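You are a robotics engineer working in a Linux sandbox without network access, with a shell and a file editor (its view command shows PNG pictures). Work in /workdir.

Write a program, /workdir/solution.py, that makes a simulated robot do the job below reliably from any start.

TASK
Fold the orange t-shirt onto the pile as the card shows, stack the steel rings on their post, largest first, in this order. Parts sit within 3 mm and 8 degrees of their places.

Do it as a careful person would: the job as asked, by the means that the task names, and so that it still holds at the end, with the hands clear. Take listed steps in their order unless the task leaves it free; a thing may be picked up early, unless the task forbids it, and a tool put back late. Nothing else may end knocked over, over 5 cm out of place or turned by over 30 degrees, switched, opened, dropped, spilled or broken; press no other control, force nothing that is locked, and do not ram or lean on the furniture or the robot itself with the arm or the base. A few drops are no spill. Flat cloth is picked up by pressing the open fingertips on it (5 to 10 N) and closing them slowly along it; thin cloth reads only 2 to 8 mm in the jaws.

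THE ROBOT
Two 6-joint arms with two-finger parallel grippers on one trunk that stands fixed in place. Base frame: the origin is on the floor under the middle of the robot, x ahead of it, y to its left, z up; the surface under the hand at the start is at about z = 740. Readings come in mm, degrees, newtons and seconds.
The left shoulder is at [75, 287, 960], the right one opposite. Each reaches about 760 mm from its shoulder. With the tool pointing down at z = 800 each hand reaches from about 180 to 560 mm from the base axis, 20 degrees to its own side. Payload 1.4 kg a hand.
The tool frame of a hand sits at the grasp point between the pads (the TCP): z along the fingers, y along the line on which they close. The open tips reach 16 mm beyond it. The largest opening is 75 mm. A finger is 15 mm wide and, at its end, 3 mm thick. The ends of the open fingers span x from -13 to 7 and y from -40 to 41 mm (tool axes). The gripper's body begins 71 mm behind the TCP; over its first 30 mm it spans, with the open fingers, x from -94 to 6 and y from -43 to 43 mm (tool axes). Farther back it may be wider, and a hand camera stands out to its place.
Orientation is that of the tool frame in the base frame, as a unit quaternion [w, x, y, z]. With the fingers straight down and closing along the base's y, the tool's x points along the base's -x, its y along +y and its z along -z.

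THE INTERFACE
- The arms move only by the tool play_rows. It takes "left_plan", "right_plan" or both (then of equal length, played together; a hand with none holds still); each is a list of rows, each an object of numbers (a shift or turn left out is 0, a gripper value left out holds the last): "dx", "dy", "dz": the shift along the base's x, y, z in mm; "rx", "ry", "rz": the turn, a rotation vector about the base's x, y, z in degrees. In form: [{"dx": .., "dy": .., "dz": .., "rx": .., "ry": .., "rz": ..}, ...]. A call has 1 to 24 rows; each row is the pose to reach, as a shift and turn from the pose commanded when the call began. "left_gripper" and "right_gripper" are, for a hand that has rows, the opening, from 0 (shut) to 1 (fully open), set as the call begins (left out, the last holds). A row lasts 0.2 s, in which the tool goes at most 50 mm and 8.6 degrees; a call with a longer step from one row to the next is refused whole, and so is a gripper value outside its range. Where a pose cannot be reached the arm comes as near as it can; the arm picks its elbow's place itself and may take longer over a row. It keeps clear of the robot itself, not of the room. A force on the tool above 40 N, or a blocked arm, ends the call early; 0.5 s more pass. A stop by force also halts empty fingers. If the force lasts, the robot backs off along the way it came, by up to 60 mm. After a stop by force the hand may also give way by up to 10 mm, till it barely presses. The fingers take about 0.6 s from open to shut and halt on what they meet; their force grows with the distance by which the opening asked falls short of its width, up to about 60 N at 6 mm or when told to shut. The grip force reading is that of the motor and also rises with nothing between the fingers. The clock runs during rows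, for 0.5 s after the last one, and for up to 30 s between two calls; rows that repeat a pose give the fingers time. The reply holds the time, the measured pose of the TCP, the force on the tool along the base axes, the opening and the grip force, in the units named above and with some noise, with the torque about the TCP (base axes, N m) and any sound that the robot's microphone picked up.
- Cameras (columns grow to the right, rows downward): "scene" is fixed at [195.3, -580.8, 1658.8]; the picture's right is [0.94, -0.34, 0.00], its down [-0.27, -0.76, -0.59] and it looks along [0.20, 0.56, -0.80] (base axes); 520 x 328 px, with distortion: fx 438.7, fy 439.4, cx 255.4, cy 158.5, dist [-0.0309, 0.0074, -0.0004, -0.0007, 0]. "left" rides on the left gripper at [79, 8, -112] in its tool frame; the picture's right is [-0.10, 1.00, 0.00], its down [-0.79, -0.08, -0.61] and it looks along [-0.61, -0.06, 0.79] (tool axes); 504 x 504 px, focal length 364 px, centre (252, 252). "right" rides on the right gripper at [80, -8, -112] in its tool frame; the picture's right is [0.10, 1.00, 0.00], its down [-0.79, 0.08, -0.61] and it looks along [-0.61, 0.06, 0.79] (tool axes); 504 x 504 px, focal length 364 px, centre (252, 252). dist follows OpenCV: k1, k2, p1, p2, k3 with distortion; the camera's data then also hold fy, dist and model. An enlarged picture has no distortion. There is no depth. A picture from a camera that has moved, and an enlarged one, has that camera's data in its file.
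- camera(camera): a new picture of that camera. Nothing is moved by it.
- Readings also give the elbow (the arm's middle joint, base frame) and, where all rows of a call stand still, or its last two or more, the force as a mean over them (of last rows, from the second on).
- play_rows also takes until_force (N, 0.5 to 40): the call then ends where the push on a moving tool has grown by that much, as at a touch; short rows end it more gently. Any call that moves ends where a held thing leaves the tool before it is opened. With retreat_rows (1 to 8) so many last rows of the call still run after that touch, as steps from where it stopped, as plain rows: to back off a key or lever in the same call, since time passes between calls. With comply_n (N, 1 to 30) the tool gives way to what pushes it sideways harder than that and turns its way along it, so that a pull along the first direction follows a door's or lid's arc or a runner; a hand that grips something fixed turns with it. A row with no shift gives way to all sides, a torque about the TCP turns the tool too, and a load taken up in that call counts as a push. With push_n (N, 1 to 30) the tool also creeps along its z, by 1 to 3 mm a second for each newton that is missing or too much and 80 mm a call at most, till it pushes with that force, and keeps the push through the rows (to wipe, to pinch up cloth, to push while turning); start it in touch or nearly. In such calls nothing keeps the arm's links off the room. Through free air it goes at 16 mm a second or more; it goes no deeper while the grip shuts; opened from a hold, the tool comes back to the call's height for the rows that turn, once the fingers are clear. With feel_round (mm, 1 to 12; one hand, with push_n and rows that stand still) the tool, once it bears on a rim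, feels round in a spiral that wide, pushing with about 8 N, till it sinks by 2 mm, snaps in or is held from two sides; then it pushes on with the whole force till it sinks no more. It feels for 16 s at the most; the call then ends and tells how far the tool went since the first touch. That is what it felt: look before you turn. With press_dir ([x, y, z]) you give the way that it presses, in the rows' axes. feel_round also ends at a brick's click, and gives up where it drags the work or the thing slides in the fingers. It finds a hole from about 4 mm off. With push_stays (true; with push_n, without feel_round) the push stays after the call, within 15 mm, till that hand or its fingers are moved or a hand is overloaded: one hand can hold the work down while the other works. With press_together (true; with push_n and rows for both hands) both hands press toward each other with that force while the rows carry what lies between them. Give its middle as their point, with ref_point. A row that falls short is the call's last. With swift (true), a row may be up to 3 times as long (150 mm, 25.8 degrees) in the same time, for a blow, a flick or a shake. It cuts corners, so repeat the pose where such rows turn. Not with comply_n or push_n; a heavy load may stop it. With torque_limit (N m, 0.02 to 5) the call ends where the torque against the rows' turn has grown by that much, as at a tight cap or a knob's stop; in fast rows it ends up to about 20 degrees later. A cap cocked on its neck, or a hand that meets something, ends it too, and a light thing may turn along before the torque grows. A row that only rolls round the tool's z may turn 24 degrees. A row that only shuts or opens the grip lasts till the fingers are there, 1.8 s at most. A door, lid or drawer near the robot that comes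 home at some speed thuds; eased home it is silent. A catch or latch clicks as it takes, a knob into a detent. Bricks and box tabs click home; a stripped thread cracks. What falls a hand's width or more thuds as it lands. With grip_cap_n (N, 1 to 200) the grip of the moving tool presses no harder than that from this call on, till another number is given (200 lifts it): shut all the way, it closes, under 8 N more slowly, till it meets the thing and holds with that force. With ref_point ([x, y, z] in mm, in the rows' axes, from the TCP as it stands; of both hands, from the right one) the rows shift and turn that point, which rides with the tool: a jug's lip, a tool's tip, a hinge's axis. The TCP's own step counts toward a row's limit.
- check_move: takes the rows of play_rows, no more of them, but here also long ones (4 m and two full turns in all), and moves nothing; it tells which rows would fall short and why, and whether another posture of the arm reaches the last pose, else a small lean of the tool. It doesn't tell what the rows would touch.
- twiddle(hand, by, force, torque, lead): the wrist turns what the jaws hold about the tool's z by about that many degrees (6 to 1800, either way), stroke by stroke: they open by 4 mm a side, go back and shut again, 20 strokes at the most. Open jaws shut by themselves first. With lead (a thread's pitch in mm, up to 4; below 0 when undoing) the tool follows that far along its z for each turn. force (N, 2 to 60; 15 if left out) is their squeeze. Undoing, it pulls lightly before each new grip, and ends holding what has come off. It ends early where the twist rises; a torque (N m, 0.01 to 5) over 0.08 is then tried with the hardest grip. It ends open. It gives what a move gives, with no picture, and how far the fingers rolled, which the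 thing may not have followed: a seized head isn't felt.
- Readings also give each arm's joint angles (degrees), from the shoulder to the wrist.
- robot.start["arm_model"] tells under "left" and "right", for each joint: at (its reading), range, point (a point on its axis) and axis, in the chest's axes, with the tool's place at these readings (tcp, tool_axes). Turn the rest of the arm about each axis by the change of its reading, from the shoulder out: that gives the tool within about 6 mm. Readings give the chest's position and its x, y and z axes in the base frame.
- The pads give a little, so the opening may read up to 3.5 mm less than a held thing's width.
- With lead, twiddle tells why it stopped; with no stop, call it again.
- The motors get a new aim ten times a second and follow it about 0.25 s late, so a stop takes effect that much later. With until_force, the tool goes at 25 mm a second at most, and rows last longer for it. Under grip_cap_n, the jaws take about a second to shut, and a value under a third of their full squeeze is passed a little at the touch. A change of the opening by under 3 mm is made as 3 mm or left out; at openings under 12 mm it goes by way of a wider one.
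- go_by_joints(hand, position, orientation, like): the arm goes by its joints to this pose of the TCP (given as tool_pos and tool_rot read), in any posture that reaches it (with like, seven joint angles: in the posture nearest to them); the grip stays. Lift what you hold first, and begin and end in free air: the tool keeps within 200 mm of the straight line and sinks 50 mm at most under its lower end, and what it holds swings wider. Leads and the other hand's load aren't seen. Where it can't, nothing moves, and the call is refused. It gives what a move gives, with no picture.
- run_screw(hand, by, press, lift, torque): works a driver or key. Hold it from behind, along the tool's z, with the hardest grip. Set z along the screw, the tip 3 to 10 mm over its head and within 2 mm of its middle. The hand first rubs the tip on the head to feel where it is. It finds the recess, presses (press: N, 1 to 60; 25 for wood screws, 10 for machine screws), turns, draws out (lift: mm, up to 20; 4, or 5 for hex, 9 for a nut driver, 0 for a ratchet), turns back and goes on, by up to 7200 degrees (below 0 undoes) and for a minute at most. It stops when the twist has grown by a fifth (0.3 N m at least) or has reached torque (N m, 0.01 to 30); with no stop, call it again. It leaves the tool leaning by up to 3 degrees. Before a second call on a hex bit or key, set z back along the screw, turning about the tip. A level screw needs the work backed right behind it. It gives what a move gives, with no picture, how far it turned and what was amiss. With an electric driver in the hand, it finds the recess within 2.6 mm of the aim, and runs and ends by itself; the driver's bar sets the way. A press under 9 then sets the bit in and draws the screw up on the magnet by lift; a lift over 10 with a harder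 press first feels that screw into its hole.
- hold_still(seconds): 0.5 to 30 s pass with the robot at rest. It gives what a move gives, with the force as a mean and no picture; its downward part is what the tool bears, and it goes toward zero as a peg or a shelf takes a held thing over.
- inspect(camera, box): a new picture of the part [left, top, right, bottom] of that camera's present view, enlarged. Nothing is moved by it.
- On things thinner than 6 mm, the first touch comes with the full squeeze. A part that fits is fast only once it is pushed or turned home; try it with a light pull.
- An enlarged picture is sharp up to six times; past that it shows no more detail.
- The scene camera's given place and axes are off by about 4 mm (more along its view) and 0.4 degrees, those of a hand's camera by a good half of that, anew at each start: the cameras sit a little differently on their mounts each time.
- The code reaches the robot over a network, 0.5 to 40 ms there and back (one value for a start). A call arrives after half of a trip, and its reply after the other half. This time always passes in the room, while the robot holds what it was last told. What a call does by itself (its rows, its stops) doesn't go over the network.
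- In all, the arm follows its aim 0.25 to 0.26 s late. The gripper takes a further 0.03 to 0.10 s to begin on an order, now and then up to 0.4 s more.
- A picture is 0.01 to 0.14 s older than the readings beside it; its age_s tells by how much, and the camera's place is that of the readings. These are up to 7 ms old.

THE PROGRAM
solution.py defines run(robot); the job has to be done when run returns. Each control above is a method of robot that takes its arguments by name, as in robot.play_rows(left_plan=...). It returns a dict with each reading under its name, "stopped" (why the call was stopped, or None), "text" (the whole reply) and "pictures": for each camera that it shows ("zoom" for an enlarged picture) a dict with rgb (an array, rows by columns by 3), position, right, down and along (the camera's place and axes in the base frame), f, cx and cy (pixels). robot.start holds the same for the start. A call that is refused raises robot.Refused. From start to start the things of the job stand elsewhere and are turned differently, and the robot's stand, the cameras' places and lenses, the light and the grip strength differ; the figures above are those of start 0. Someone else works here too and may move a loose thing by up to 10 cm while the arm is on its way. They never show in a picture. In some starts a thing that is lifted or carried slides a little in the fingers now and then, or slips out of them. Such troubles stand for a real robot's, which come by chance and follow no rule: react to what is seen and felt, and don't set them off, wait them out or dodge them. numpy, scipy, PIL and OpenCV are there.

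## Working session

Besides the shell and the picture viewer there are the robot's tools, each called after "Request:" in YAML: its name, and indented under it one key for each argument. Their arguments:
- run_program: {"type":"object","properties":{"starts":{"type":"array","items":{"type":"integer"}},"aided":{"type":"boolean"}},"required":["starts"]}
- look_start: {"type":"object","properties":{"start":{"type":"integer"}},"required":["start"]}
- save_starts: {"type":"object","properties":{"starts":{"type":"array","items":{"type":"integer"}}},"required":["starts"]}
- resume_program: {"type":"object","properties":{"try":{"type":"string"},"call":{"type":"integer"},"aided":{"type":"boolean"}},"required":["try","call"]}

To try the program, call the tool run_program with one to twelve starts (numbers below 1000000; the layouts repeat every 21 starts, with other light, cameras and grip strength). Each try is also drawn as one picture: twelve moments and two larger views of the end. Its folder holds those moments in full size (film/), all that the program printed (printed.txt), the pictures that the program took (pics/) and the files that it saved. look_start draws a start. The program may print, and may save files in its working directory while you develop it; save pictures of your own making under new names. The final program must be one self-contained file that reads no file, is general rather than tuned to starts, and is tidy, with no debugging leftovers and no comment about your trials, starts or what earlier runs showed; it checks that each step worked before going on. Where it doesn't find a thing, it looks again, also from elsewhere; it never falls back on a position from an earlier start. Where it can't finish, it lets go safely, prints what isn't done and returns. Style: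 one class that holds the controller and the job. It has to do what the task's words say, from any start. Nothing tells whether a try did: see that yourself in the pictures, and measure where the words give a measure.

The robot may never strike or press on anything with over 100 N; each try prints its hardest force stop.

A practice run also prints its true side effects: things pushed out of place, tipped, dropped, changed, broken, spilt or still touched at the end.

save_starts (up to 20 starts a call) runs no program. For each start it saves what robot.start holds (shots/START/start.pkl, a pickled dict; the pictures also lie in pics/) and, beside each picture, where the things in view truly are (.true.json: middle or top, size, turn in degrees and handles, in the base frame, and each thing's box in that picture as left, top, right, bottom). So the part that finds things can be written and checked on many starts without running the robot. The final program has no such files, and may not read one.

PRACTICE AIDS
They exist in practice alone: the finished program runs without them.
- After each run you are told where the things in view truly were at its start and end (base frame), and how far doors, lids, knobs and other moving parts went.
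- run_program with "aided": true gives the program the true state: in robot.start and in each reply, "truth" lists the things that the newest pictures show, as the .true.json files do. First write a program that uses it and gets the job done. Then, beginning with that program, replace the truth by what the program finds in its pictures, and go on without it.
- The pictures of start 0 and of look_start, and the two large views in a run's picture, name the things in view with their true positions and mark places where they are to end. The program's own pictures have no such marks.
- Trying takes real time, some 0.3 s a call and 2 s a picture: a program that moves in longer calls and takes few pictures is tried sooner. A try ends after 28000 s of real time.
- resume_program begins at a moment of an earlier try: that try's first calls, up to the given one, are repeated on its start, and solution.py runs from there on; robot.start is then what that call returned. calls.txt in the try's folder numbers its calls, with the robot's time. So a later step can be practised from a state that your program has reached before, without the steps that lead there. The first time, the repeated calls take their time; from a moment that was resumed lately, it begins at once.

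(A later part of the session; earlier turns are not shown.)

Request:
run_program:
  starts: [66,47,187,98,51,133,22,176]
  aided: true

```text
start 66: the program ran to its end; ended at 329 s after 221 calls; force stops 0; side effects: none; picture: runs/017_start66/film.png
truly, at the start (base frame, mm): orange t-shirt middle [422.0, 296.0, 742.0], its own corners (two of the hem, then the upper outer ends) [[202.0, 114.0, 742.0], [180.0, 446.0, 742.0], [519.0, 555.0, 743.0], [553.0, 51.0, 743.0]], the middle of its top edge [624.0, 309.0, 742.0], 100% lying open; large ballast ring middle [537.0, -164.0, 746.0], turned -82.0 degrees; medium ballast ring middle [558.0, -43.0, 746.0], turned 98.0 degrees; small ballast ring middle [642.0, -273.0, 746.0], turned 107.0 degrees; tiny ballast ring middle [483.0, -242.0, 746.0], turned 168.0 degrees; brown carton left bottom flap middle [250.0, -560.0, 748.0], turned to 0.0 degrees (shut 90.0, open 0.0); probe box middle [230.0, -360.0, 755.0], turned -87.0 degrees; brown carton left wall middle [335.0, -560.0, 748.0], turned to 2.0 degrees (shut 90.0, open 0.0); brown carton front bottom flap middle [246.0, -595.0, 742.0], turned to 0.0 degrees (shut 90.0, open 0.0); gauge block box middle [320.0, -360.0, 754.0], turned -94.0 degrees; brown carton middle [335.0, -595.0, 742.0], turned -90.0 degrees; brown carton left top flap middle [420.0, -560.0, 748.0], turned to 0.0 degrees (shut 90.0, open 0.0); load cell box middle [410.0, -360.0, 760.0], turned -85.0 degrees; folded orange t-shirt middle [300.0, -141.0, 771.0], turned -90.0 degrees; folded orange t-shirt middle [310.0, -138.0, 750.0], turned -93.0 degrees; brown carton front top flap middle [424.0, -595.0, 742.0], turned to 0.0 degrees (shut 90.0, open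 0.0)
truly, at the end (base frame, mm): orange t-shirt middle [422.0, 296.0, 742.0], its own corners (two of the hem, then the upper outer ends) [[202.0, 114.0, 742.0], [180.0, 446.0, 742.0], [519.0, 555.0, 743.0], [553.0, 51.0, 743.0]], the middle of its top edge [624.0, 309.0, 742.0], 100% lying open; large ballast ring middle [480.0, -82.0, 754.0], turned -8.0 degrees; medium ballast ring middle [481.0, -82.0, 766.0], turned -64.0 degrees; small ballast ring middle [479.0, -82.0, 778.0], turned 89.0 degrees; tiny ballast ring middle [480.0, -82.0, 790.0], turned 176.0 degrees; folded orange t-shirt middle [300.0, -141.0, 771.0], turned -90.0 degrees; folded orange t-shirt middle [310.0, -138.0, 750.0], turned -93.0 degrees; folding card middle [741.0, -4.0, 834.0], turned -91.0 degrees; load cell box middle [410.0, -360.0, 760.0], turned -85.0 degrees; address label middle [560.0, -380.0, 815.0], turned -90.0 degrees; label feeder middle [586.0, -380.0, 777.0], turned -90.0 degrees; gauge block box middle [320.0, -360.0, 754.0], turned -94.0 degrees; probe box middle [230.0, -360.0, 755.0], turned -87.0 degrees
truly, parts that move: brown carton left bottom flap turns from 90 (shut) to 0 (open) degrees: 0 at the start, 0 to 0 on the way, 0 at the end; brown carton left wall turns from 90 (shut) to 0 (open) degrees: 2 at the start, 2 to 2 on the way, 2 at the end; brown carton front bottom flap turns from 90 (shut) to 0 (open) degrees: 0 at the start, 0 to 0 on the way, 0 at the end; brown carton left top flap turns from 90 (shut) to 0 (open) degrees: 0 at the start, 0 to 0 on the way, 0 at the end; brown carton front top flap turns from 90 (shut) to 0 (open) degrees: 0 at the start, 0 to 0 on the way, 0 at the end; brown carton back bottom flap turns from 90 (shut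) to 0 (open) degrees: 0 at the start, 0 to 0 on the way, 0 at the end; brown carton back wall turns from 90 (shut) to 0 (open) degrees: 178 at the start, 178 to 178 on the way, 178 at the end

start 47: the program ran to its end; ended at 402 s after 252 calls; force stops 0; side effects: none; picture: runs/017_start47/film.png
truly, at the start (base frame, mm): orange t-shirt middle [458.0, 316.0, 742.0], its own corners (two of the hem, then the upper outer ends) [[232.0, 142.0, 742.0], [221.0, 475.0, 742.0], [564.0, 572.0, 743.0], [581.0, 68.0, 743.0]], the middle of its top edge [661.0, 323.0, 742.0], 100% lying open; large ballast ring middle [480.0, -180.0, 746.0], turned -90.0 degrees; medium ballast ring middle [602.0, -74.0, 746.0], turned 22.0 degrees; small ballast ring middle [553.0, -212.0, 746.0], turned 129.0 degrees; tiny ballast ring middle [671.0, -268.0, 746.0], turned 53.0 degrees; brown carton left bottom flap middle [250.0, -560.0, 748.0], turned to 0.0 degrees (shut 90.0, open 0.0); probe box middle [230.0, -360.0, 755.0], turned -87.0 degrees; brown carton left wall middle [335.0, -560.0, 748.0], turned to 2.0 degrees (shut 90.0, open 0.0); brown carton front bottom flap middle [246.0, -595.0, 742.0], turned to 0.0 degrees (shut 90.0, open 0.0); gauge block box middle [320.0, -360.0, 754.0], turned -94.0 degrees; folded orange t-shirt middle [285.0, -98.0, 771.0], turned -88.0 degrees; brown carton middle [335.0, -595.0, 742.0], turned -90.0 degrees; folded orange t-shirt middle [295.0, -94.0, 750.0], turned -91.0 degrees; load cell box middle [410.0, -360.0, 760.0], turned -85.0 degrees; brown carton left top flap middle [420.0, -560.0, 748.0], turned to 0.0 degrees (shut 90.0, open 0.0); brown carton front top flap middle [424.0, -595.0,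 742.0], turned to 0.0 degrees (shut 90.0, open 0.0)
truly, at the end (base frame, mm): orange t-shirt middle [458.0, 316.0, 742.0], its own corners (two of the hem, then the upper outer ends) [[232.0, 142.0, 742.0], [221.0, 475.0, 742.0], [564.0, 572.0, 743.0], [581.0, 68.0, 743.0]], the middle of its top edge [661.0, 323.0, 742.0], 100% lying open; large ballast ring middle [481.0, -82.0, 754.0], turned -98.0 degrees; medium ballast ring middle [481.0, -82.0, 766.0], turned -173.0 degrees; small ballast ring middle [480.0, -82.0, 778.0], turned -54.0 degrees; tiny ballast ring middle [480.0, -82.0, 790.0], turned -59.0 degrees; folded orange t-shirt middle [285.0, -98.0, 771.0], turned -88.0 degrees; folded orange t-shirt middle [295.0, -94.0, 750.0], turned -91.0 degrees; folding card middle [733.0, -68.0, 834.0], turned -88.0 degrees; load cell box middle [410.0, -360.0, 760.0], turned -85.0 degrees; address label middle [560.0, -380.0, 815.0], turned -90.0 degrees; label feeder middle [586.0, -380.0, 777.0], turned -90.0 degrees; gauge block box middle [320.0, -360.0, 754.0], turned -94.0 degrees; probe box middle [230.0, -360.0, 755.0], turned -87.0 degrees
truly, parts that move: brown carton left bottom flap turns from 90 (shut) to 0 (open) degrees: 0 at the start, 0 to 0 on the way, 0 at the end; brown carton left wall turns from 90 (shut) to 0 (open) degrees: 2 at the start, 2 to 2 on the way, 2 at the end; brown carton front bottom flap turns from 90 (shut) to 0 (open) degrees: 0 at the start, 0 to 0 on the way, 0 at the end; brown carton left top flap turns from 90 (shut) to 0 (open) degrees: 0 at the start, 0 to 0 on the way, 0 at the end; brown carton front top flap turns from 90 (shut) to 0 (open) degrees: 0 at the start, 0 to 0 on the way, 0 at the end;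 brown carton back bottom flap turns from 90 (shut) to 0 (open) degrees: 0 at the start, 0 to 0 on the way, 0 at the end; brown carton back wall turns from 90 (shut) to 0 (open) degrees: 178 at the start, 178 to 178 on the way, 178 at the end

start 187: the program ran to its end; ended at 55 s after 35 calls; force stops 0; side effects: none; picture: runs/017_start187/film.png
truly, at the start (base frame, mm): orange t-shirt middle [415.0, 208.0, 742.0], its own corners (two of the hem, then the upper outer ends) [[191.0, 32.0, 742.0], [177.0, 365.0, 742.0], [519.0, 465.0, 743.0], [540.0, -39.0, 743.0]], the middle of its top edge [618.0, 217.0, 742.0], 100% lying open; large ballast ring middle [540.0, -295.0, 746.0], turned -19.0 degrees; medium ballast ring middle [658.0, -5.0, 746.0], turned -61.0 degrees; small ballast ring middle [620.0, -196.0, 746.0], turned 16.0 degrees; tiny ballast ring middle [490.0, -411.0, 746.0], turned -135.0 degrees; probe box middle [230.0, -460.0, 755.0], turned -87.0 degrees; gauge block box middle [320.0, -460.0, 754.0], turned -94.0 degrees; brown carton left bottom flap middle [250.0, -660.0, 748.0], turned to 0.0 degrees (shut 90.0, open 0.0); load cell box middle [410.0, -460.0, 760.0], turned -85.0 degrees; brown carton left wall middle [335.0, -660.0, 748.0], turned to 2.0 degrees (shut 90.0, open 0.0); brown carton front bottom flap middle [246.0, -695.0, 742.0], turned to 0.0 degrees (shut 90.0, open 0.0); folded orange t-shirt middle [305.0, -255.0, 771.0], turned -84.0 degrees; brown carton middle [335.0, -695.0, 742.0], turned -90.0 degrees; brown carton left top flap middle [420.0, -660.0, 748.0], turned to 0.0 degrees (shut 90.0, open 0.0); folded orange t-shirt middle [317.0, -246.0, 750.0], turned -86.0 degrees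; address label middle [560.0, -480.0, 815.0], turned -90.0 degrees
truly, at the end (base frame, mm): orange t-shirt middle [415.0, 208.0, 742.0], its own corners (two of the hem, then the upper outer ends) [[191.0, 32.0, 742.0], [177.0, 365.0, 742.0], [519.0, 465.0, 743.0], [540.0, -39.0, 743.0]], the middle of its top edge [618.0, 217.0, 742.0], 100% lying open; large ballast ring middle [481.0, -182.0, 754.0], turned -85.0 degrees; medium ballast ring middle [658.0, -5.0, 746.0], turned -61.0 degrees; small ballast ring middle [620.0, -196.0, 746.0], turned 16.0 degrees; tiny ballast ring middle [490.0, -411.0, 746.0], turned -135.0 degrees; folding card middle [739.0, -205.0, 834.0], turned -90.0 degrees; folded orange t-shirt middle [305.0, -255.0, 771.0], turned -84.0 degrees; folded orange t-shirt middle [317.0, -246.0, 750.0], turned -86.0 degrees; address label middle [560.0, -480.0, 815.0], turned -90.0 degrees; label feeder middle [586.0, -480.0, 777.0], turned -90.0 degrees; load cell box middle [410.0, -460.0, 760.0], turned -85.0 degrees
truly, parts that move: brown carton left bottom flap turns from 90 (shut) to 0 (open) degrees: 0 at the start, 0 to 0 on the way, 0 at the end; brown carton left wall turns from 90 (shut) to 0 (open) degrees: 2 at the start, 2 to 2 on the way, 2 at the end; brown carton front bottom flap turns from 90 (shut) to 0 (open) degrees: 0 at the start, 0 to 0 on the way, 0 at the end; brown carton left top flap turns from 90 (shut) to 0 (open) degrees: 0 at the start, 0 to 0 on the way, 0 at the end

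start 98: the program ran to its end; ended at 218 s after 147 calls; force stops 0; side effects: none; picture: runs/017_start98/film.png
truly, at the start (base frame, mm): orange t-shirt middle [409.0, 221.0, 742.0], its own corners (two of the hem, then the upper outer ends) [[189.0, 40.0, 742.0], [167.0, 373.0, 742.0], [507.0, 481.0, 743.0], [540.0, -23.0, 743.0]], the middle of its top edge [611.0, 234.0, 742.0], 100% lying open; large ballast ring middle [552.0, -105.0, 746.0], turned 111.0 degrees; medium ballast ring middle [530.0, -307.0, 746.0], turned 14.0 degrees; small ballast ring middle [604.0, -299.0, 746.0], turned 34.0 degrees; tiny ballast ring middle [606.0, -206.0, 746.0], turned -111.0 degrees; folded orange t-shirt middle [290.0, -202.0, 771.0], turned -89.0 degrees; folded orange t-shirt middle [300.0, -198.0, 750.0], turned -92.0 degrees; gauge block box middle [320.0, -410.0, 754.0], turned -94.0 degrees; load cell box middle [410.0, -410.0, 760.0], turned -85.0 degrees; probe box middle [230.0, -410.0, 755.0], turned -87.0 degrees; address label middle [560.0, -430.0, 815.0], turned -90.0 degrees; label feeder middle [586.0, -430.0, 777.0], turned -90.0 degrees
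truly, at the end (base frame, mm): orange t-shirt middle [409.0, 221.0, 742.0], its own corners (two of the hem, then the upper outer ends) [[189.0, 40.0, 742.0], [167.0, 373.0, 742.0], [507.0, 481.0, 743.0], [540.0, -23.0, 743.0]], the middle of its top edge [611.0, 234.0, 742.0], 100% lying open; large ballast ring middle [480.0, -132.0, 754.0], turned 40.0 degrees; medium ballast ring middle [480.0, -132.0, 766.0], turned -19.0 degrees; small ballast ring middle [480.0, -131.0, 778.0], turned 17.0 degrees; tiny ballast ring middle [480.0, -131.0, 790.0], turned -137.0 degrees; folded orange t-shirt middle [290.0, -202.0, 771.0], turned -89.0 degrees; folded orange t-shirt middle [300.0, -198.0, 750.0], turned -92.0 degrees; folding card middle [749.0, -177.0, 834.0], turned -91.0 degrees; load cell box middle [410.0, -410.0, 760.0], turned -85.0 degrees; address label middle [560.0, -430.0, 815.0], turned -90.0 degrees; label feeder middle [586.0, -430.0, 777.0], turned -90.0 degrees
truly, parts that move: brown carton left top flap turns from 90 (shut) to 0 (open) degrees: 0 at the start, 0 to 0 on the way, 0 at the end; brown carton left wall turns from 90 (shut) to 0 (open) degrees: 2 at the start, 2 to 2 on the way, 2 at the end; brown carton left bottom flap turns from 90 (shut) to 0 (open) degrees: 0 at the start, 0 to 0 on the way, 0 at the end; brown carton front bottom flap turns from 90 (shut) to 0 (open) degrees: 0 at the start, 0 to 0 on the way, 0 at the end

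start 51: the program ran to its end; ended at 204 s after 140 calls; force stops 0; side effects: none; picture: runs/017_start51/film.png
truly, at the start (base frame, mm): orange t-shirt middle [412.0, 244.0, 742.0], its own corners (two of the hem, then the upper outer ends) [[181.0, 77.0, 742.0], [181.0, 410.0, 742.0], [527.0, 496.0, 743.0], [527.0, -8.0, 743.0]], the middle of its top edge [615.0, 244.0, 742.0], 100% lying open; large ballast ring middle [488.0, -303.0, 746.0], turned 11.0 degrees; medium ballast ring middle [598.0, -114.0, 746.0], turned 55.0 degrees; small ballast ring middle [600.0, -321.0, 746.0], turned -139.0 degrees; tiny ballast ring middle [522.0, -193.0, 746.0], turned 9.0 degrees; folded orange t-shirt middle [289.0, -177.0, 771.0], turned -85.0 degrees; folded orange t-shirt middle [301.0, -170.0, 750.0], turned -88.0 degrees; gauge block box middle [320.0, -410.0, 754.0], turned -94.0 degrees; load cell box middle [410.0, -410.0, 760.0], turned -85.0 degrees; probe box middle [230.0, -410.0, 755.0], turned -87.0 degrees; address label middle [560.0, -430.0, 815.0], turned -90.0 degrees; label feeder middle [586.0, -430.0, 777.0], turned -90.0 degrees; folding card middle [740.0, -171.0, 834.0], turned -94.0 degrees
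truly, at the end (base frame, mm): orange t-shirt middle [412.0, 244.0, 742.0], its own corners (two of the hem, then the upper outer ends) [[181.0, 77.0, 742.0], [181.0, 410.0, 742.0], [528.0, 496.0, 742.0], [521.0, -9.0, 741.0]], the middle of its top edge [613.0, 242.0, 742.0], 100% lying open; large ballast ring middle [481.0, -132.0, 754.0], turned 15.0 degrees; medium ballast ring middle [481.0, -132.0, 766.0], turned -58.0 degrees; small ballast ring middle [480.0, -133.0, 778.0], turned -150.0 degrees; tiny ballast ring middle [480.0, -133.0, 790.0], turned 60.0 degrees; folded orange t-shirt middle [289.0, -177.0, 771.0], turned -85.0 degrees; folded orange t-shirt middle [301.0, -170.0, 750.0], turned -88.0 degrees; folding card middle [740.0, -171.0, 834.0], turned -94.0 degrees; load cell box middle [410.0, -410.0, 760.0], turned -85.0 degrees; address label middle [560.0, -430.0, 815.0], turned -90.0 degrees; label feeder middle [586.0, -430.0, 777.0], turned -90.0 degrees; gauge block box middle [320.0, -410.0, 754.0], turned -94.0 degrees; probe box middle [230.0, -410.0, 755.0], turned -87.0 degrees
truly, parts that move: brown carton left top flap turns from 90 (shut) to 0 (open) degrees: 0 at the start, 0 to 0 on the way, 0 at the end; brown carton left wall turns from 90 (shut) to 0 (open) degrees: 2 at the start, 2 to 2 on the way, 2 at the end; brown carton left bottom flap turns from 90 (shut) to 0 (open) degrees: 0 at the start, 0 to 0 on the way, 0 at the end; brown carton front top flap turns from 90 (shut) to 0 (open) degrees: 0 at the start, 0 to 0 on the way, 0 at the end

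start 133: the program ran to its end; ended at 328 s after 204 calls; force stops 0; side effects: none; picture: runs/017_start133/film.png
truly, at the start (base frame, mm): orange t-shirt middle [421.0, 270.0, 742.0], its own corners (two of the hem, then the upper outer ends) [[202.0, 88.0, 742.0], [178.0, 420.0, 742.0], [518.0, 530.0, 743.0], [553.0, 27.0, 743.0]], the middle of its top edge [623.0, 285.0, 742.0], 100% lying open; large ballast ring middle [614.0, -129.0, 746.0], turned -100.0 degrees; medium ballast ring middle [569.0, -46.0, 746.0], turned 90.0 degrees; small ballast ring middle [477.0, 10.0, 746.0], turned 97.0 degrees; tiny ballast ring middle [400.0, -273.0, 746.0], turned -11.0 degrees; folded orange t-shirt middle [287.0, -106.0, 771.0], turned -88.0 degrees; folded orange t-shirt middle [298.0, -101.0, 750.0], turned -90.0 degrees; gauge block box middle [320.0, -360.0, 754.0], turned -94.0 degrees; load cell box middle [410.0, -360.0, 760.0], turned -85.0 degrees; address label middle [560.0, -380.0, 815.0], turned -90.0 degrees; label feeder middle [586.0, -380.0, 777.0], turned -90.0 degrees
truly, at the end (base frame, mm): orange t-shirt middle [421.0, 266.0, 742.0], its own corners (two of the hem, then the upper outer ends) [[208.0, 83.0, 742.0], [180.0, 414.0, 742.0], [517.0, 526.0, 742.0], [551.0, 23.0, 742.0]], the middle of its top edge [621.0, 280.0, 742.0], 100% lying open; large ballast ring middle [480.0, -82.0, 754.0], turned 71.0 degrees; medium ballast ring middle [480.0, -82.0, 766.0], turned -130.0 degrees; small ballast ring middle [480.0, -82.0, 778.0], turned -7.0 degrees; tiny ballast ring middle [481.0, -82.0, 790.0], turned 19.0 degrees; folded orange t-shirt middle [287.0, -106.0, 771.0], turned -88.0 degrees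; folded orange t-shirt middle [298.0, -101.0, 750.0], turned -90.0 degrees; folding card middle [739.0, -105.0, 834.0], turned -90.0 degrees; load cell box middle [410.0, -360.0, 760.0], turned -85.0 degrees; address label middle [560.0, -380.0, 815.0], turned -90.0 degrees; label feeder middle [586.0, -380.0, 777.0], turned -90.0 degrees; gauge block box middle [320.0, -360.0, 754.0], turned -94.0 degrees; probe box middle [230.0, -360.0, 755.0], turned -87.0 degrees
truly, parts that move: brown carton left top flap turns from 90 (shut) to 0 (open) degrees: 0 at the start, 0 to 0 on the way, 0 at the end; brown carton front top flap turns from 90 (shut) to 0 (open) degrees: 0 at the start, 0 to 0 on the way, 0 at the end; brown carton left bottom flap turns from 90 (shut) to 0 (open) degrees: 0 at the start, 0 to 0 on the way, 0 at the end; brown carton front bottom flap turns from 90 (shut) to 0 (open) degrees: 0 at the start, 0 to 0 on the way, 0 at the end

start 22: the program ran to its end; ended at 546 s after 297 calls; force stops 1, the hardest at 40 N; side effects: none; picture: runs/017_start22/film.png
truly, at the start (base frame, mm): orange t-shirt middle [411.0, 298.0, 742.0], its own corners (two of the hem, then the upper outer ends) [[196.0, 110.0, 742.0], [165.0, 442.0, 742.0], [502.0, 560.0, 743.0], [549.0, 57.0, 743.0]], the middle of its top edge [613.0, 317.0, 742.0], 100% lying open; large ballast ring middle [480.0, -180.0, 746.0], turned -90.0 degrees; medium ballast ring middle [606.0, -108.0, 746.0], turned -51.0 degrees; small ballast ring middle [597.0, -242.0, 746.0], turned 15.0 degrees; tiny ballast ring middle [479.0, 4.0, 746.0], turned 140.0 degrees; probe box middle [230.0, -360.0, 755.0], turned -87.0 degrees; brown carton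 left bottom flap middle [250.0, -560.0, 748.0], turned to 0.0 degrees (shut 90.0, open 0.0); gauge block box middle [320.0, -360.0, 754.0], turned -94.0 degrees; brown carton left wall middle [335.0, -560.0, 748.0], turned to 2.0 degrees (shut 90.0, open 0.0); brown carton front bottom flap middle [246.0, -595.0, 742.0], turned to 0.0 degrees (shut 90.0, open 0.0); brown carton middle [335.0, -595.0, 742.0], turned -90.0 degrees; load cell box middle [410.0, -360.0, 760.0], turned -85.0 degrees; brown carton left top flap middle [420.0, -560.0, 748.0], turned to 0.0 degrees (shut 90.0, open 0.0); brown carton front top flap middle [424.0, -595.0, 742.0], turned to 0.0 degrees (shut 90.0, open 0.0); folded orange t-shirt middle [292.0, -92.0, 771.0], turned -91.0 degrees; address label middle [560.0, -380.0, 815.0], turned -90.0 degrees
truly, at the end (base frame, mm): orange t-shirt middle [411.0, 298.0, 742.0], its own corners (two of the hem, then the upper outer ends) [[196.0, 110.0, 742.0], [165.0, 442.0, 742.0], [502.0, 560.0, 742.0], [549.0, 57.0, 742.0]], the middle of its top edge [613.0, 317.0, 742.0], 100% lying open; large ballast ring middle [480.0, -82.0, 754.0], turned -137.0 degrees; medium ballast ring middle [479.0, -82.0, 766.0], turned 115.0 degrees; small ballast ring middle [480.0, -82.0, 778.0], turned -143.0 degrees; tiny ballast ring middle [366.0, 45.0, 755.0], turned 111.0 degrees; load cell box middle [410.0, -360.0, 760.0], turned -85.0 degrees; gauge block box middle [320.0, -360.0, 754.0], turned -94.0 degrees; address label middle [560.0, -380.0, 815.0], turned -90.0 degrees; probe box middle [230.0, -360.0, 755.0], turned -87.0 degrees; label feeder middle [586.0, -380.0, 777.0], turned -90.0 degrees; brown carton left wall middle [335.0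, -560.0, 748.0], turned to 2.0 degrees (shut 90.0, open 0.0); brown carton left top flap middle [420.0, -560.0, 748.0], turned to 0.0 degrees (shut 90.0, open 0.0); folded orange t-shirt middle [292.0, -92.0, 771.0], turned -91.0 degrees; folded orange t-shirt middle [302.0, -90.0, 750.0], turned -94.0 degrees; brown carton left bottom flap middle [250.0, -560.0, 748.0], turned to 0.0 degrees (shut 90.0, open 0.0); brown carton middle [335.0, -595.0, 742.0], turned -90.0 degrees
truly, parts that move: brown carton left bottom flap turns from 90 (shut) to 0 (open) degrees: 0 at the start, 0 to 0 on the way, 0 at the end; brown carton left wall turns from 90 (shut) to 0 (open) degrees: 2 at the start, 2 to 2 on the way, 2 at the end; brown carton front bottom flap turns from 90 (shut) to 0 (open) degrees: 0 at the start, 0 to 0 on the way, 0 at the end; brown carton left top flap turns from 90 (shut) to 0 (open) degrees: 0 at the start, 0 to 0 on the way, 0 at the end; brown carton front top flap turns from 90 (shut) to 0 (open) degrees: 0 at the start, 0 to 0 on the way, 0 at the end; brown carton back bottom flap turns from 90 (shut) to 0 (open) degrees: 0 at the start, 0 to 0 on the way, 0 at the end

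start 176: the program ran to its end; ended at 224 s after 101 calls; force stops 0; side effects: none; picture: runs/017_start176/film.png
truly, at the start (base frame, mm): orange t-shirt middle [410.0, 299.0, 742.0], its own corners (two of the hem, then the upper outer ends) [[194.0, 113.0, 742.0], [165.0, 444.0, 742.0], [502.0, 560.0, 743.0], [546.0, 57.0, 743.0]], the middle of its top edge [612.0, 316.0, 742.0], 100% lying open; large ballast ring middle [578.0, -137.0, 746.0], turned 79.0 degrees; medium ballast ring middle [623.0, 83.0, 746.0], turned -89.0 degrees; small ballast ring middle [494.0, -263.0, 746.0], turned -98.0 degrees; tiny ballast ring middle [567.0, -254.0, 746.0], turned -172.0 degrees; brown carton left bottom flap middle [250.0, -560.0, 748.0], turned to 0.0 degrees (shut 90.0, open 0.0); probe box middle [230.0, -360.0, 755.0], turned -87.0 degrees; gauge block box middle [320.0, -360.0, 754.0], turned -94.0 degrees; brown carton left wall middle [335.0, -560.0, 748.0], turned to 2.0 degrees (shut 90.0, open 0.0); brown carton front bottom flap middle [246.0, -595.0, 742.0], turned to 0.0 degrees (shut 90.0, open 0.0); brown carton middle [335.0, -595.0, 742.0], turned -90.0 degrees; load cell box middle [410.0, -360.0, 760.0], turned -85.0 degrees; brown carton left top flap middle [420.0, -560.0, 748.0], turned to 0.0 degrees (shut 90.0, open 0.0); brown carton front top flap middle [424.0, -595.0, 742.0], turned to 0.0 degrees (shut 90.0, open 0.0); folded orange t-shirt middle [297.0, -151.0, 771.0], turned -90.0 degrees; folded orange t-shirt middle [307.0, -148.0, 750.0], turned -93.0 degrees
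truly, at the end (base frame, mm): orange t-shirt middle [410.0, 299.0, 742.0], its own corners (two of the hem, then the upper outer ends) [[194.0, 113.0, 742.0], [165.0, 444.0, 742.0], [502.0, 560.0, 743.0], [546.0, 57.0, 743.0]], the middle of its top edge [612.0, 316.0, 742.0], 100% lying open; large ballast ring middle [480.0, -82.0, 754.0], turned -108.0 degrees; medium ballast ring middle [623.0, 83.0, 746.0], turned -89.0 degrees; small ballast ring middle [494.0, -263.0, 746.0], turned -98.0 degrees; tiny ballast ring middle [567.0, -254.0, 746.0], turned -172.0 degrees; load cell box middle [410.0, -360.0, 760.0], turned -85.0 degrees; gauge block box middle [320.0, -360.0, 754.0], turned -94.0 degrees; address label middle [560.0, -380.0, 815.0], turned -90.0 degrees; probe box middle [230.0, -360.0, 755.0], turned -87.0 degrees; folded orange t-shirt middle [297.0, -151.0, 771.0], turned -90.0 degrees; label feeder middle [586.0, -380.0, 777.0], turned -90.0 degrees; folded orange t-shirt middle [307.0, -148.0, 750.0], turned -93.0 degrees; brown carton left top flap middle [420.0, -560.0, 748.0], turned to 0.0 degrees (shut 90.0, open 0.0); brown carton left wall middle [335.0, -560.0, 748.0], turned to 2.0 degrees (shut 90.0, open 0.0); brown carton left bottom flap middle [250.0, -560.0, 748.0], turned to 0.0 degrees (shut 90.0, open 0.0); brown carton middle [335.0, -595.0, 742.0], turned -90.0 degrees
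truly, parts that move: brown carton left bottom flap turns from 90 (shut) to 0 (open) degrees: 0 at the start, 0 to 0 on the way, 0 at the end; brown carton left wall turns from 90 (shut) to 0 (open) degrees: 2 at the start, 2 to 2 on the way, 2 at the end; brown carton front bottom flap turns from 90 (shut) to 0 (open) degrees: 0 at the start, 0 to 0 on the way, 0 at the end; brown carton left top flap turns from 90 (shut) to 0 (open) degrees: 0 at the start, 0 to 0 on the way, 0 at the end; brown carton front top flap turns from 90 (shut) to 0 (open) degrees: 0 at the start, 0 to 0 on the way, 0 at the end; brown carton back bottom flap turns from 90 (shut) to 0 (open) degrees: 0 at the start, 0 to 0 on the way, 0 at the end
```

```bash
cd /workdir/runs; tail -n 4 017_start187/log.txt | cut -c1-200; echo; grep -v "HOLE\|  plate" 017_start176/log.txt | sed -n '8,30p' | cut -c1-200; echo; grep -v "HOLE\|  plate" 017_start22/log.txt | grep -A24 "STACKED (40" | cut -c1-200; for s in 66 47 98 51 133 22; do echo $s $(grep -c HOLE 017_start$s/log.txt) $(grep -c "STACKED.*True" 017_start$s/log.txt) $(grep -c "STACKED.*False" 017_start$s/log.txt) $(grep -c "picked None" 017_start$s/log.txt); done; grep -h "STOP\|NOTE" 017_*/log.txt | cut -c1-200
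```

```text
[33] STACKED (58.0, 0.0) True t=51.0 rt=118 tip=[ 481.4 -177.7  860.3] err=[1.4 0.8 0.3] [ 0.2 -0.2 -0.1] z=[0.0, 0.0, -1.0] F=[0.8, 0.7, -1.1] o=73.8
PICK 49.0 [643.   8. 746.] right 46 20
  ring v11 [663.6   6.2 752.2] [-2.  -2.7] 0.89 true [array([658.,  -5., 746.,   0.])]
UNFINISHED a ring lies out of reach

PICK 58.0 [430.  44. 746.] right 0 100
  ring v7 [432.2  45.6 748.6] [ 0.6 -2.3] 0.92 true [array([429.,  38., 746.,   0.])]
  ring v8 [430.4  46.  748.9] [-0.5 -2.8] 0.71 true [array([429.,  38., 746.,   0.])]
[32] down t=55.0 rt=119 tip=[432.6  45.2 745.9] err=[ 1.4 -0.2  4.9] [-0.1 -0.2 -0.2] z=[0.0, -0.0, -1.0] F=[0.2, 0.4, 4.9] o=74.7
[34] picked ('right', 0) t=58.1 rt=124 tip=[435.1  49.8 859.1] err=[ 4.   4.4 -0.9] [ 1.4 -0.4  0. ] z=[0.01, 0.02, -1.0] F=[-2.0, -1.8, -2.3] o=55.8
  ring v9 [482.9 -79.6 823.9] [-1.4  1.2] 0.79 true [array([484., -85., 823.,   3.])]
  ring v10 [479.2 -78.5 812.2] [-1.4  1.1] 0.69 true [array([480., -82., 813.,   3.])]
  ring v11 [479.5 -77.8 798.2] [-1.3  1.3] 0.71 true [array([480., -81., 800.,   3.])]
  ring v12 [482.1 -79.  752.7] [ 0.5 -1.3] 0.67 true [array([480., -82., 754.,   0.])]
[47] STACKED (58.0, 0.0) True t=78.7 rt=166 tip=[487.7 -76.3 865. ] err=[7.2 2.2 5. ] [ 0.7 -1.8  0.1] z=[0.03, 0.01, -1.0] F=[-1.5, -0.3, 0.3] o=73.8
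PICK 49.0 [631.  83. 746.] left 38 0
  ring v13 [634.4  77.8 761.6] [ 0.1 -2.7] 0.93 true [array([623.,  83., 746.,   0.])]
[50] picked None t=85.6 rt=176 tip=[ 267.5 -331.6  960.5] err=[-2.5 -1.6  0.5] [-0.5  0.5  0.2] z=[-0.01, -0.01, -1.0] F=[1.3, -0.1, 0.9] o=73.8
survey (array([481.6, -77.4, 746.9]), 89.25910186767578) [(40, [497, -266], 1.22), (31, [571, -258], 1.13), (49, [633, 81], 1.08), (40, [499, -273], 0.98), (40, [626, 66], 0.93), (31, [683, -384], 0.6
PICK 49.0 [633.  81. 746.] left 38 0
  ring v16 [633.1  76.6 760.9] [-0.  -2.5] 0.89 true [array([623.,  83., 746.,   0.])]
[58] picked None t=108.9 rt=216 tip=[ 273.2 -328.2  960.9] err=[3.2 1.8 0.9] [ 0.1 -0.5  0.3] z=[0.01, 0.0, -1.0] F=[1.9, 0.7, 0.9] o=0.0
survey (array([481.6, -77.4, 746.9]), 89.25910186767578) [(40, [498, -268], 1.23), (31, [572, -260], 1.13), (49, [628, 76], 1.02), (40, [497, -277], 1.19)]
PICK 49.0 [628.  76. 746.] left 38 0
  ring v20 [633.1  76.6 761.9] [ 0.  -2.7] 0.89 true [array([623.,  83., 746.,   0.])]
[68] picked None t=139.0 rt=267 tip=[ 271.3 -329.3  960.8] err=[1.3 0.7 0.8] [ 0.1 -0.5  0.2] z=[0.01, 0.0, -1.0] F=[1.8, 0.3, 1.3] o=0.0
survey (array([481.6, -77.4, 746.9]), 89.25910186767578) [(40, [497, -267], 1.23), (31, [571, -259], 1.11), (49, [633, 80], 1.07), (40, [498, -273], 1.0), (40, [626, 66], 0.87)]
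PICK 49.0 [633.  80. 746.] left 38 0

[145] STACKED (40.0, 24.0) True t=230.4 rt=449 tip=[482.6 -77.9 858.5] err=[ 1.  -1.6 -1.5] [-0.1 -0.  -0.5] z=[0.0, -0.0, -1.0] F=[-0.3, 0.3, -1.7] o=74.9
PICK 31.0 [488.  15. 746.] right 30 60
  ring v46 [485.   20.  747.3] [-1.2 -3.6] 0.86 true [array([479.,   4., 746.,   0.])]
  ring v47 [479.   19.7 746.6] [ 2.8 -2.1] 0.73 true [array([479.,   4., 746.,   0.])]
[150] down t=241.3 rt=462 tip=[479.5  23.  749.8] err=[ 1.  -1.   8.4] [ 0.1 -0.3 -0.3] z=[-0.05, 0.5, -0.87] F=[-0.9, -2.2, 7.4] o=52.8
[152] picked ('right', 30) t=244.7 rt=467 tip=[479.7  23.9 857.1] err=[ 1.3 -0.  -2.9] [ 0.  -0.7  0.2] z=[-0.05, 0.5, -0.87] F=[0.3, -0.3, -1.3] o=29.3
[156] down t=253.6 rt=484 tip=[346.7 109.4 754. ] err=[2.6 5.3 4.7] [ 1.1 -0.6  0.1] z=[0.49, 0.15, -0.86] F=[-0.3, 1.0, 6.3] o=29.3
NOTE 157 {'right hand out of reach, approached as far as the arm can': "row 1 (row 1: the arm can't take that pose from this posture; short by 0.0 mm and 5.0 degrees)"}
PICK 31.0 [340. 103. 746.] right 0 80
  ring v48 [338.2 111.2 746.3] [ 3.7 -0.2] 0.89 true [array([344.,  92., 746.,   0.])]
  ring v49 [342.6 109.4 754.5] [-10.9   8.4] 0.73 true [array([347.,  95., 752.,  24.])]
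[164] down t=267.2 rt=499 tip=[330.4 102.5 744.6] err=[-12.9  -6.2   8. ] [ 0.2  0.5 -0. ] z=[-0.01, 0.0, -1.0] F=[-4.4, -1.0, 14.6] o=52.8
[166] picked ('right', 0) t=270.6 rt=504 tip=[334.5  94.3 842.4] err=[ -8.8 -14.4 -17.6] [-0.1 -0.  -0. ] z=[0.01, 0.01, -1.0] F=[1.0, 2.0, -1.8] o=29.3
  ring v50 [466.2 -87.6 813.4] [-1.2 -0.5] 0.77 true [array([466., -94., 819.,   2.])]
  ring v51 [472.1 -86.1 812.1] [ 0.7 -1. ] 0.82 true [array([471., -89., 818.,   2.])]
  ring v52 [470.2 -82.7 811.5] [ 0.4 -1.1] 0.76 true [array([469., -86., 818.,   2.])]
  ring v53 [467.4 -79.1 811.8] [-0.1 -0.9] 0.8 true [array([467., -82., 818.,   2.])]
  ring v54 [469.4 -82.3 811.1] [-0.6 -0.7] 0.78 true [array([469., -85., 818.,   2.])]
  ring v55 [468.6 -81.  811.2] [-1.1 -1. ] 0.77 true [array([469., -85., 818.,   2.])]
  ring v56 [468.5 -80.6 810.8] [-1.6 -0.8] 0.75 true [array([468., -85., 819.,   2.])]
  ring v57 [468.3 -80.5 810.6] [-1.2 -0.3] 0.74 true [array([468., -85., 819.,   3.])]
  ring v58 [465.6 -85.8 812.7] [-1.1 -1. ] 0.76 true [array([464., -89., 819.,   2.])]
  ring v59 [466.2 -83.4 810.9] [-2.7  0.7] 0.72 true [array([467., -88., 819.,   4.])]
  ring v60 [466.3 -82.7 810.7] [-2.2  0.9] 0.75 true [array([467., -88., 819.,   4.])]
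  ring v61 [466.2 -82.6 810.2] [-2.4  1. ] 0.77 true [array([467., -88., 820.,   5.])]
66 50 4 0 1
47 57 4 0 0
98 20 4 0 0
51 23 4 0 0
133 38 4 0 1
22 60 3 0 6
NOTE 157 {'right hand out of reach, approached as far as the arm can': "row 1 (row 1: the arm can't take that pose from this posture; short by 0.0 mm and 5.0 degrees)"}
STOP 252 stopped in row 6 (right hand): the force on the tool passed its limit at 40 N (the readings are from after the stop); the commanded pose is now the measured one
```

```bash
cd /workdir/runs; grep "HOLE\|STACKED" 017_start47/log.txt | cut -c1-150 | head -40
```

```text
  HOLE mouth [-3.3  1.4 15.9] way [  2.6  -1.2 -19.6] tilt [-0.3  0.6  0. ] miss [ 0.4  0.8 -3.4] F [4.1, 2.3, -2.3] TOP [480.6 -81.2 803.4]
  HOLE mouth [-3.   1.2 15.7] way [-0.4  0.2 -3.9] tilt [-0.7 -0.8  0. ] miss [ 0.  -0.4 -4.3] F [-0.1, 0.9, -1.3] TOP [480.6 -81.8 803.1]
  HOLE mouth [-2.9  0.9 15.5] way [-0.3 -0.  10.6] tilt [-0.7 -1.1  0. ] miss [-0.2  0.6  2.5] F [-0.7, -0.3, -0.6] TOP [479.7 -82.  803.6]
[33] STACKED (58.0, 0.0) True t=49.5 rt=114 tip=[476.4 -87.6 851.3] err=[-3.3 -3.8 -8.7] [-0.5  1.3  0.1] z=[-0.02, -0.01, -1.0] F=[-2.4, -0.9, -0.7] 
  HOLE mouth [-3.2  1.2 16.6] way [  0.9   0.1 -19.9] tilt [-0.4  3.  -0. ] miss [ 0.8  1.4 -2.5] F [5.2, 2.6, -1.5] TOP [478.9 -81.9 804.1]
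  HOLE mouth [-3.1  1.  16.6] way [ 3.5  2.8 -7.9] tilt [ 0.6  0.9 -0. ] miss [-3.3 -2.8  0.1] F [-4.2, -1.2, 1.2] TOP [479.5 -81.2 804.1]
  HOLE mouth [-3.4  1.  16.7] way [-1.6  0.5 -0.5] tilt [-0.1  1.2 -0. ] miss [ 1.2 -0.6 -4.3] F [-0.8, -0.9, -0.3] TOP [479.4 -81.5 804.5]
  HOLE mouth [-3.   0.7 16.5] way [-1.2  0.  -2.7] tilt [-0.4  1.5 -0. ] miss [ 1.8  0.2 -2.4] F [-1.8, -1.0, -0.8] TOP [479.8 -81.  804.3]
  HOLE mouth [-3.2  1.3 16.6] way [-1.3 -0.3  6.2] tilt [ 0.1  1.8 -0. ] miss [-0.1 -0.3  6.8] F [-0.1, -0.8, -0.3] TOP [479.7 -81.3 804.2]
[72] STACKED (49.0, 12.0) True t=114.4 rt=226 tip=[475.9 -83.5 849.1] err=[ -2.9  -1.9 -10.9] [-0.6  1.   0. ] z=[-0.01, -0.01, -1.0] F=[-3.0, -1.3, -
  HOLE mouth [-1.7  1.5 17.3] way [  4.7  -4.4 -23. ] tilt [-1.2  3.3  0. ] miss [0.8 1.5 0.5] F [4.9, 1.9, -1.1] TOP [479.7 -81.4 804. ]
  HOLE mouth [-1.9  1.5 16.9] way [-0.3 -0.  -9. ] tilt [-1.   1.1  0. ] miss [0.1 0.9 2.3] F [-5.4, -2.0, -2.3] TOP [479.7 -82.  806. ]
  HOLE mouth [-1.5  1.3 17. ] way [-7.  -2.9 -7.6] tilt [-1.   2.7  0. ] miss [ 5.5  2.3 18.7] F [4.2, 1.7, 9.3] TOP [479.  -81.9 804.4]
  HOLE mouth [-1.7  1.2 17.3] way [  6.5   0.6 -16.4] tilt [ 0.   2.6 -0. ] miss [-0.4 -1.  -5.1] F [5.0, 1.7, -1.0] TOP [479.5 -81.4 804.6]
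  HOLE mouth [-1.   1.2 16.1] way [-1.1 -4.  -7.7] tilt [-1.2  2.6  0. ] miss [ 1.9  1.6 -0.9] F [5.1, 3.3, 2.0] TOP [478.9 -81.  804.3]
  HOLE mouth [-1.3  1.3 16.1] way [-0.6 -3.7 -7.6] tilt [-1.4  2.9  0. ] miss [0.8 3.3 2.5] F [5.9, 2.5, 3.3] TOP [479.4 -81.7 804.4]
  HOLE mouth [-1.1  1.  16.2] way [-0.5 -3.  -7.5] tilt [-1.1  2.6  0. ] miss [0.3 2.5 2.6] F [4.1, 3.3, 2.1] TOP [478.5 -82.  804.5]
  HOLE mouth [-1.1  1.1 16.2] way [-2.3  6.8 -7.4] tilt [ 0.1  2.5 -0. ] miss [ 1.2 -5.5  2.1] F [0.2, 0.6, 2.1] TOP [478.7 -81.2 804.6]
  HOLE mouth [-1.3  1.  15.7] way [-2.  -0.1 -2.8] tilt [-0.2  2.7  0. ] miss [ 2.1 -0.3 -2.3] F [1.5, 1.1, 0.1] TOP [478.  -82.1 804.2]
  HOLE mouth [-1.3  1.4 16.1] way [-1.7  0.6 -5.9] tilt [-0.4  2.7  0. ] miss [ 2.  -1.   0.9] F [1.6, 0.1, 0.3] TOP [478.3 -81.4 804.1]
  HOLE mouth [-1.5  1.  15.9] way [ 1.9  0.6 -7.1] tilt [ 0.1  3.3 -0. ] miss [-2.4  0.1  1.8] F [2.1, 1.1, 3.0] TOP [477.9 -81.4 804.9]
  HOLE mouth [-1.5  1.4 15.8] way [  3.2   2.2 -22.2] tilt [ 0.4  3.8 -0. ] miss [ 0.7 -0.8 -0.8] F [4.1, 1.1, -1.0] TOP [478.2 -80.8 804.8]
  HOLE mouth [-1.4  1.1 16.1] way [ 5.2  3.3 -7.3] tilt [ 0.1  0.7 -0. ] miss [-4.9 -4.  -0.1] F [-0.3, -0.4, 3.0] TOP [479.2 -80.7 804.7]
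  HOLE mouth [-1.3  1.4 16.1] way [-1.1  1.  -5.2] tilt [-0.7  1.7 -0. ] miss [ 0.5 -0.7 -1.5] F [-5.2, -2.3, -1.8] TOP [477.9 -81.  802.8]
  HOLE mouth [-1.7  1.7 16. ] way [ 3.   1.1 -7.1] tilt [-0.2  2.1 -0. ] miss [-2.4 -1.2  3.4] F [-6.1, -3.3, -0.4] TOP [479.  -80.9 804.9]
  HOLE mouth [-1.8  1.  16.3] way [-2.  -0.1 -3.5] tilt [ 0.3  3.1 -0. ] miss [ 1.9 -0.1 -2.2] F [-4.3, -2.7, -1.0] TOP [478.  -82.1 803.5]
  HOLE mouth [-1.8  1.4 15.7] way [-1.1 -0.1 -2.3] tilt [ 0.1  2.9 -0. ] miss [ 1.2  0.  -2. ] F [-5.0, -3.0, -0.4] TOP [478.9 -82.1 804.7]
  HOLE mouth [-1.3  1.3 15.5] way [-2.2  0.   3.5] tilt [ 0.1  2.1 -0. ] miss [0.7 0.2 9.3] F [-0.6, 0.1, 1.0] TOP [477.8 -81.  804.5]
  HOLE mouth [-1.2  0.9 15. ] way [  6.4  -1.6 -21.2] tilt [-0.5  3.1 -0. ] miss [-0.7 -0.4 -3.4] F [2.4, 1.7, -2.0] TOP [479.4 -81.6 803.8]
  HOLE mouth [-1.   1.2 14.9] way [-0.  -0.3 -7.6] tilt [-1.6  1.1  0. ] miss [-0.5  0.6 -0. ] F [-5.6, -1.9, -0.3] TOP [479.  -81.3 803.4]
  HOLE mouth [-0.6  0.9 14.7] way [-1.1 -0.3  4.9] tilt [ 1.9  0.9 -0.1] miss [1.2 0.1 7.8] F [-0.2, -0.8, 0.5] TOP [478.9 -81.3 803.9]
[146] STACKED (40.0, 24.0) True t=231.6 rt=456 tip=[480.5 -82.5 856.3] err=[ 1.7 -0.6 -3.7] [-0.3 -0.2 -0.1] z=[0.01, -0.0, -1.0] F=[-3.7, -2.2, -0.3]
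  HOLE mouth [-1.6  1.6 17.5] way [  2.6  -0.3 -21.1] tilt [ 0.   1.1 -0. ] miss [ 1.7 -0.3 -0.9] F [5.6, 2.8, 0.2] TOP [478.6 -81.3 804.9]
  HOLE mouth [-1.8  1.1 17.3] way [ 5.  -4.8 -6.6] tilt [ 1.3  2.7 -0. ] miss [-3.5  1.4 -0.8] F [4.7, 1.6, 2.1] TOP [478.  -81.8 805.4]
  HOLE mouth [-1.9  0.9 16.8] way [ 3.  -2.1 -6.6] tilt [ 0.9  2.6 -0. ] miss [-3.1  1.9  1.5] F [4.6, 1.8, 2.4] TOP [478.  -82.1 805.4]
  HOLE mouth [-1.3  0.9 16.7] way [-4.6  1.9 -6.9] tilt [ 0.4  2.7 -0. ] miss [ 4.1 -1.6  0.5] F [0.2, 0.6, 5.1] TOP [477.4 -82.1 805.1]
  HOLE mouth [-1.5  1.2 16.4] way [-1.3  0.6  2.6] tilt [ 0.4  2.9 -0. ] miss [ 1.4 -0.6 -7.4] F [1.0, 0.3, -0.1] TOP [478.7 -81.4 805.6]
  HOLE mouth [-1.5  1.4 16.6] way [-1.4  0.8  2.6] tilt [ 0.1  2.  -0. ] miss [ 1.3 -0.7 -7.6] F [1.2, 1.2, 1.8] TOP [478.6 -81.2 804.6]
  HOLE mouth [-1.2  1.3 16.4] way [ 2.3  2.1 -6.8] tilt [ 0.5  2.7 -0. ] miss [-1.9 -1.9  1.3] F [-3.3, -0.5, 1.7] TOP [478.3 -81.9 805.2]
  HOLE mouth [-1.3  1.3 16.1] way [-2.   0.4 -2.6] tilt [ 0.6  3.7 -0. ] miss [ 1.7 -0.5 -2.3] F [0.8, 0.1, 0.7] TOP [478.  -81.6 805.4]
```

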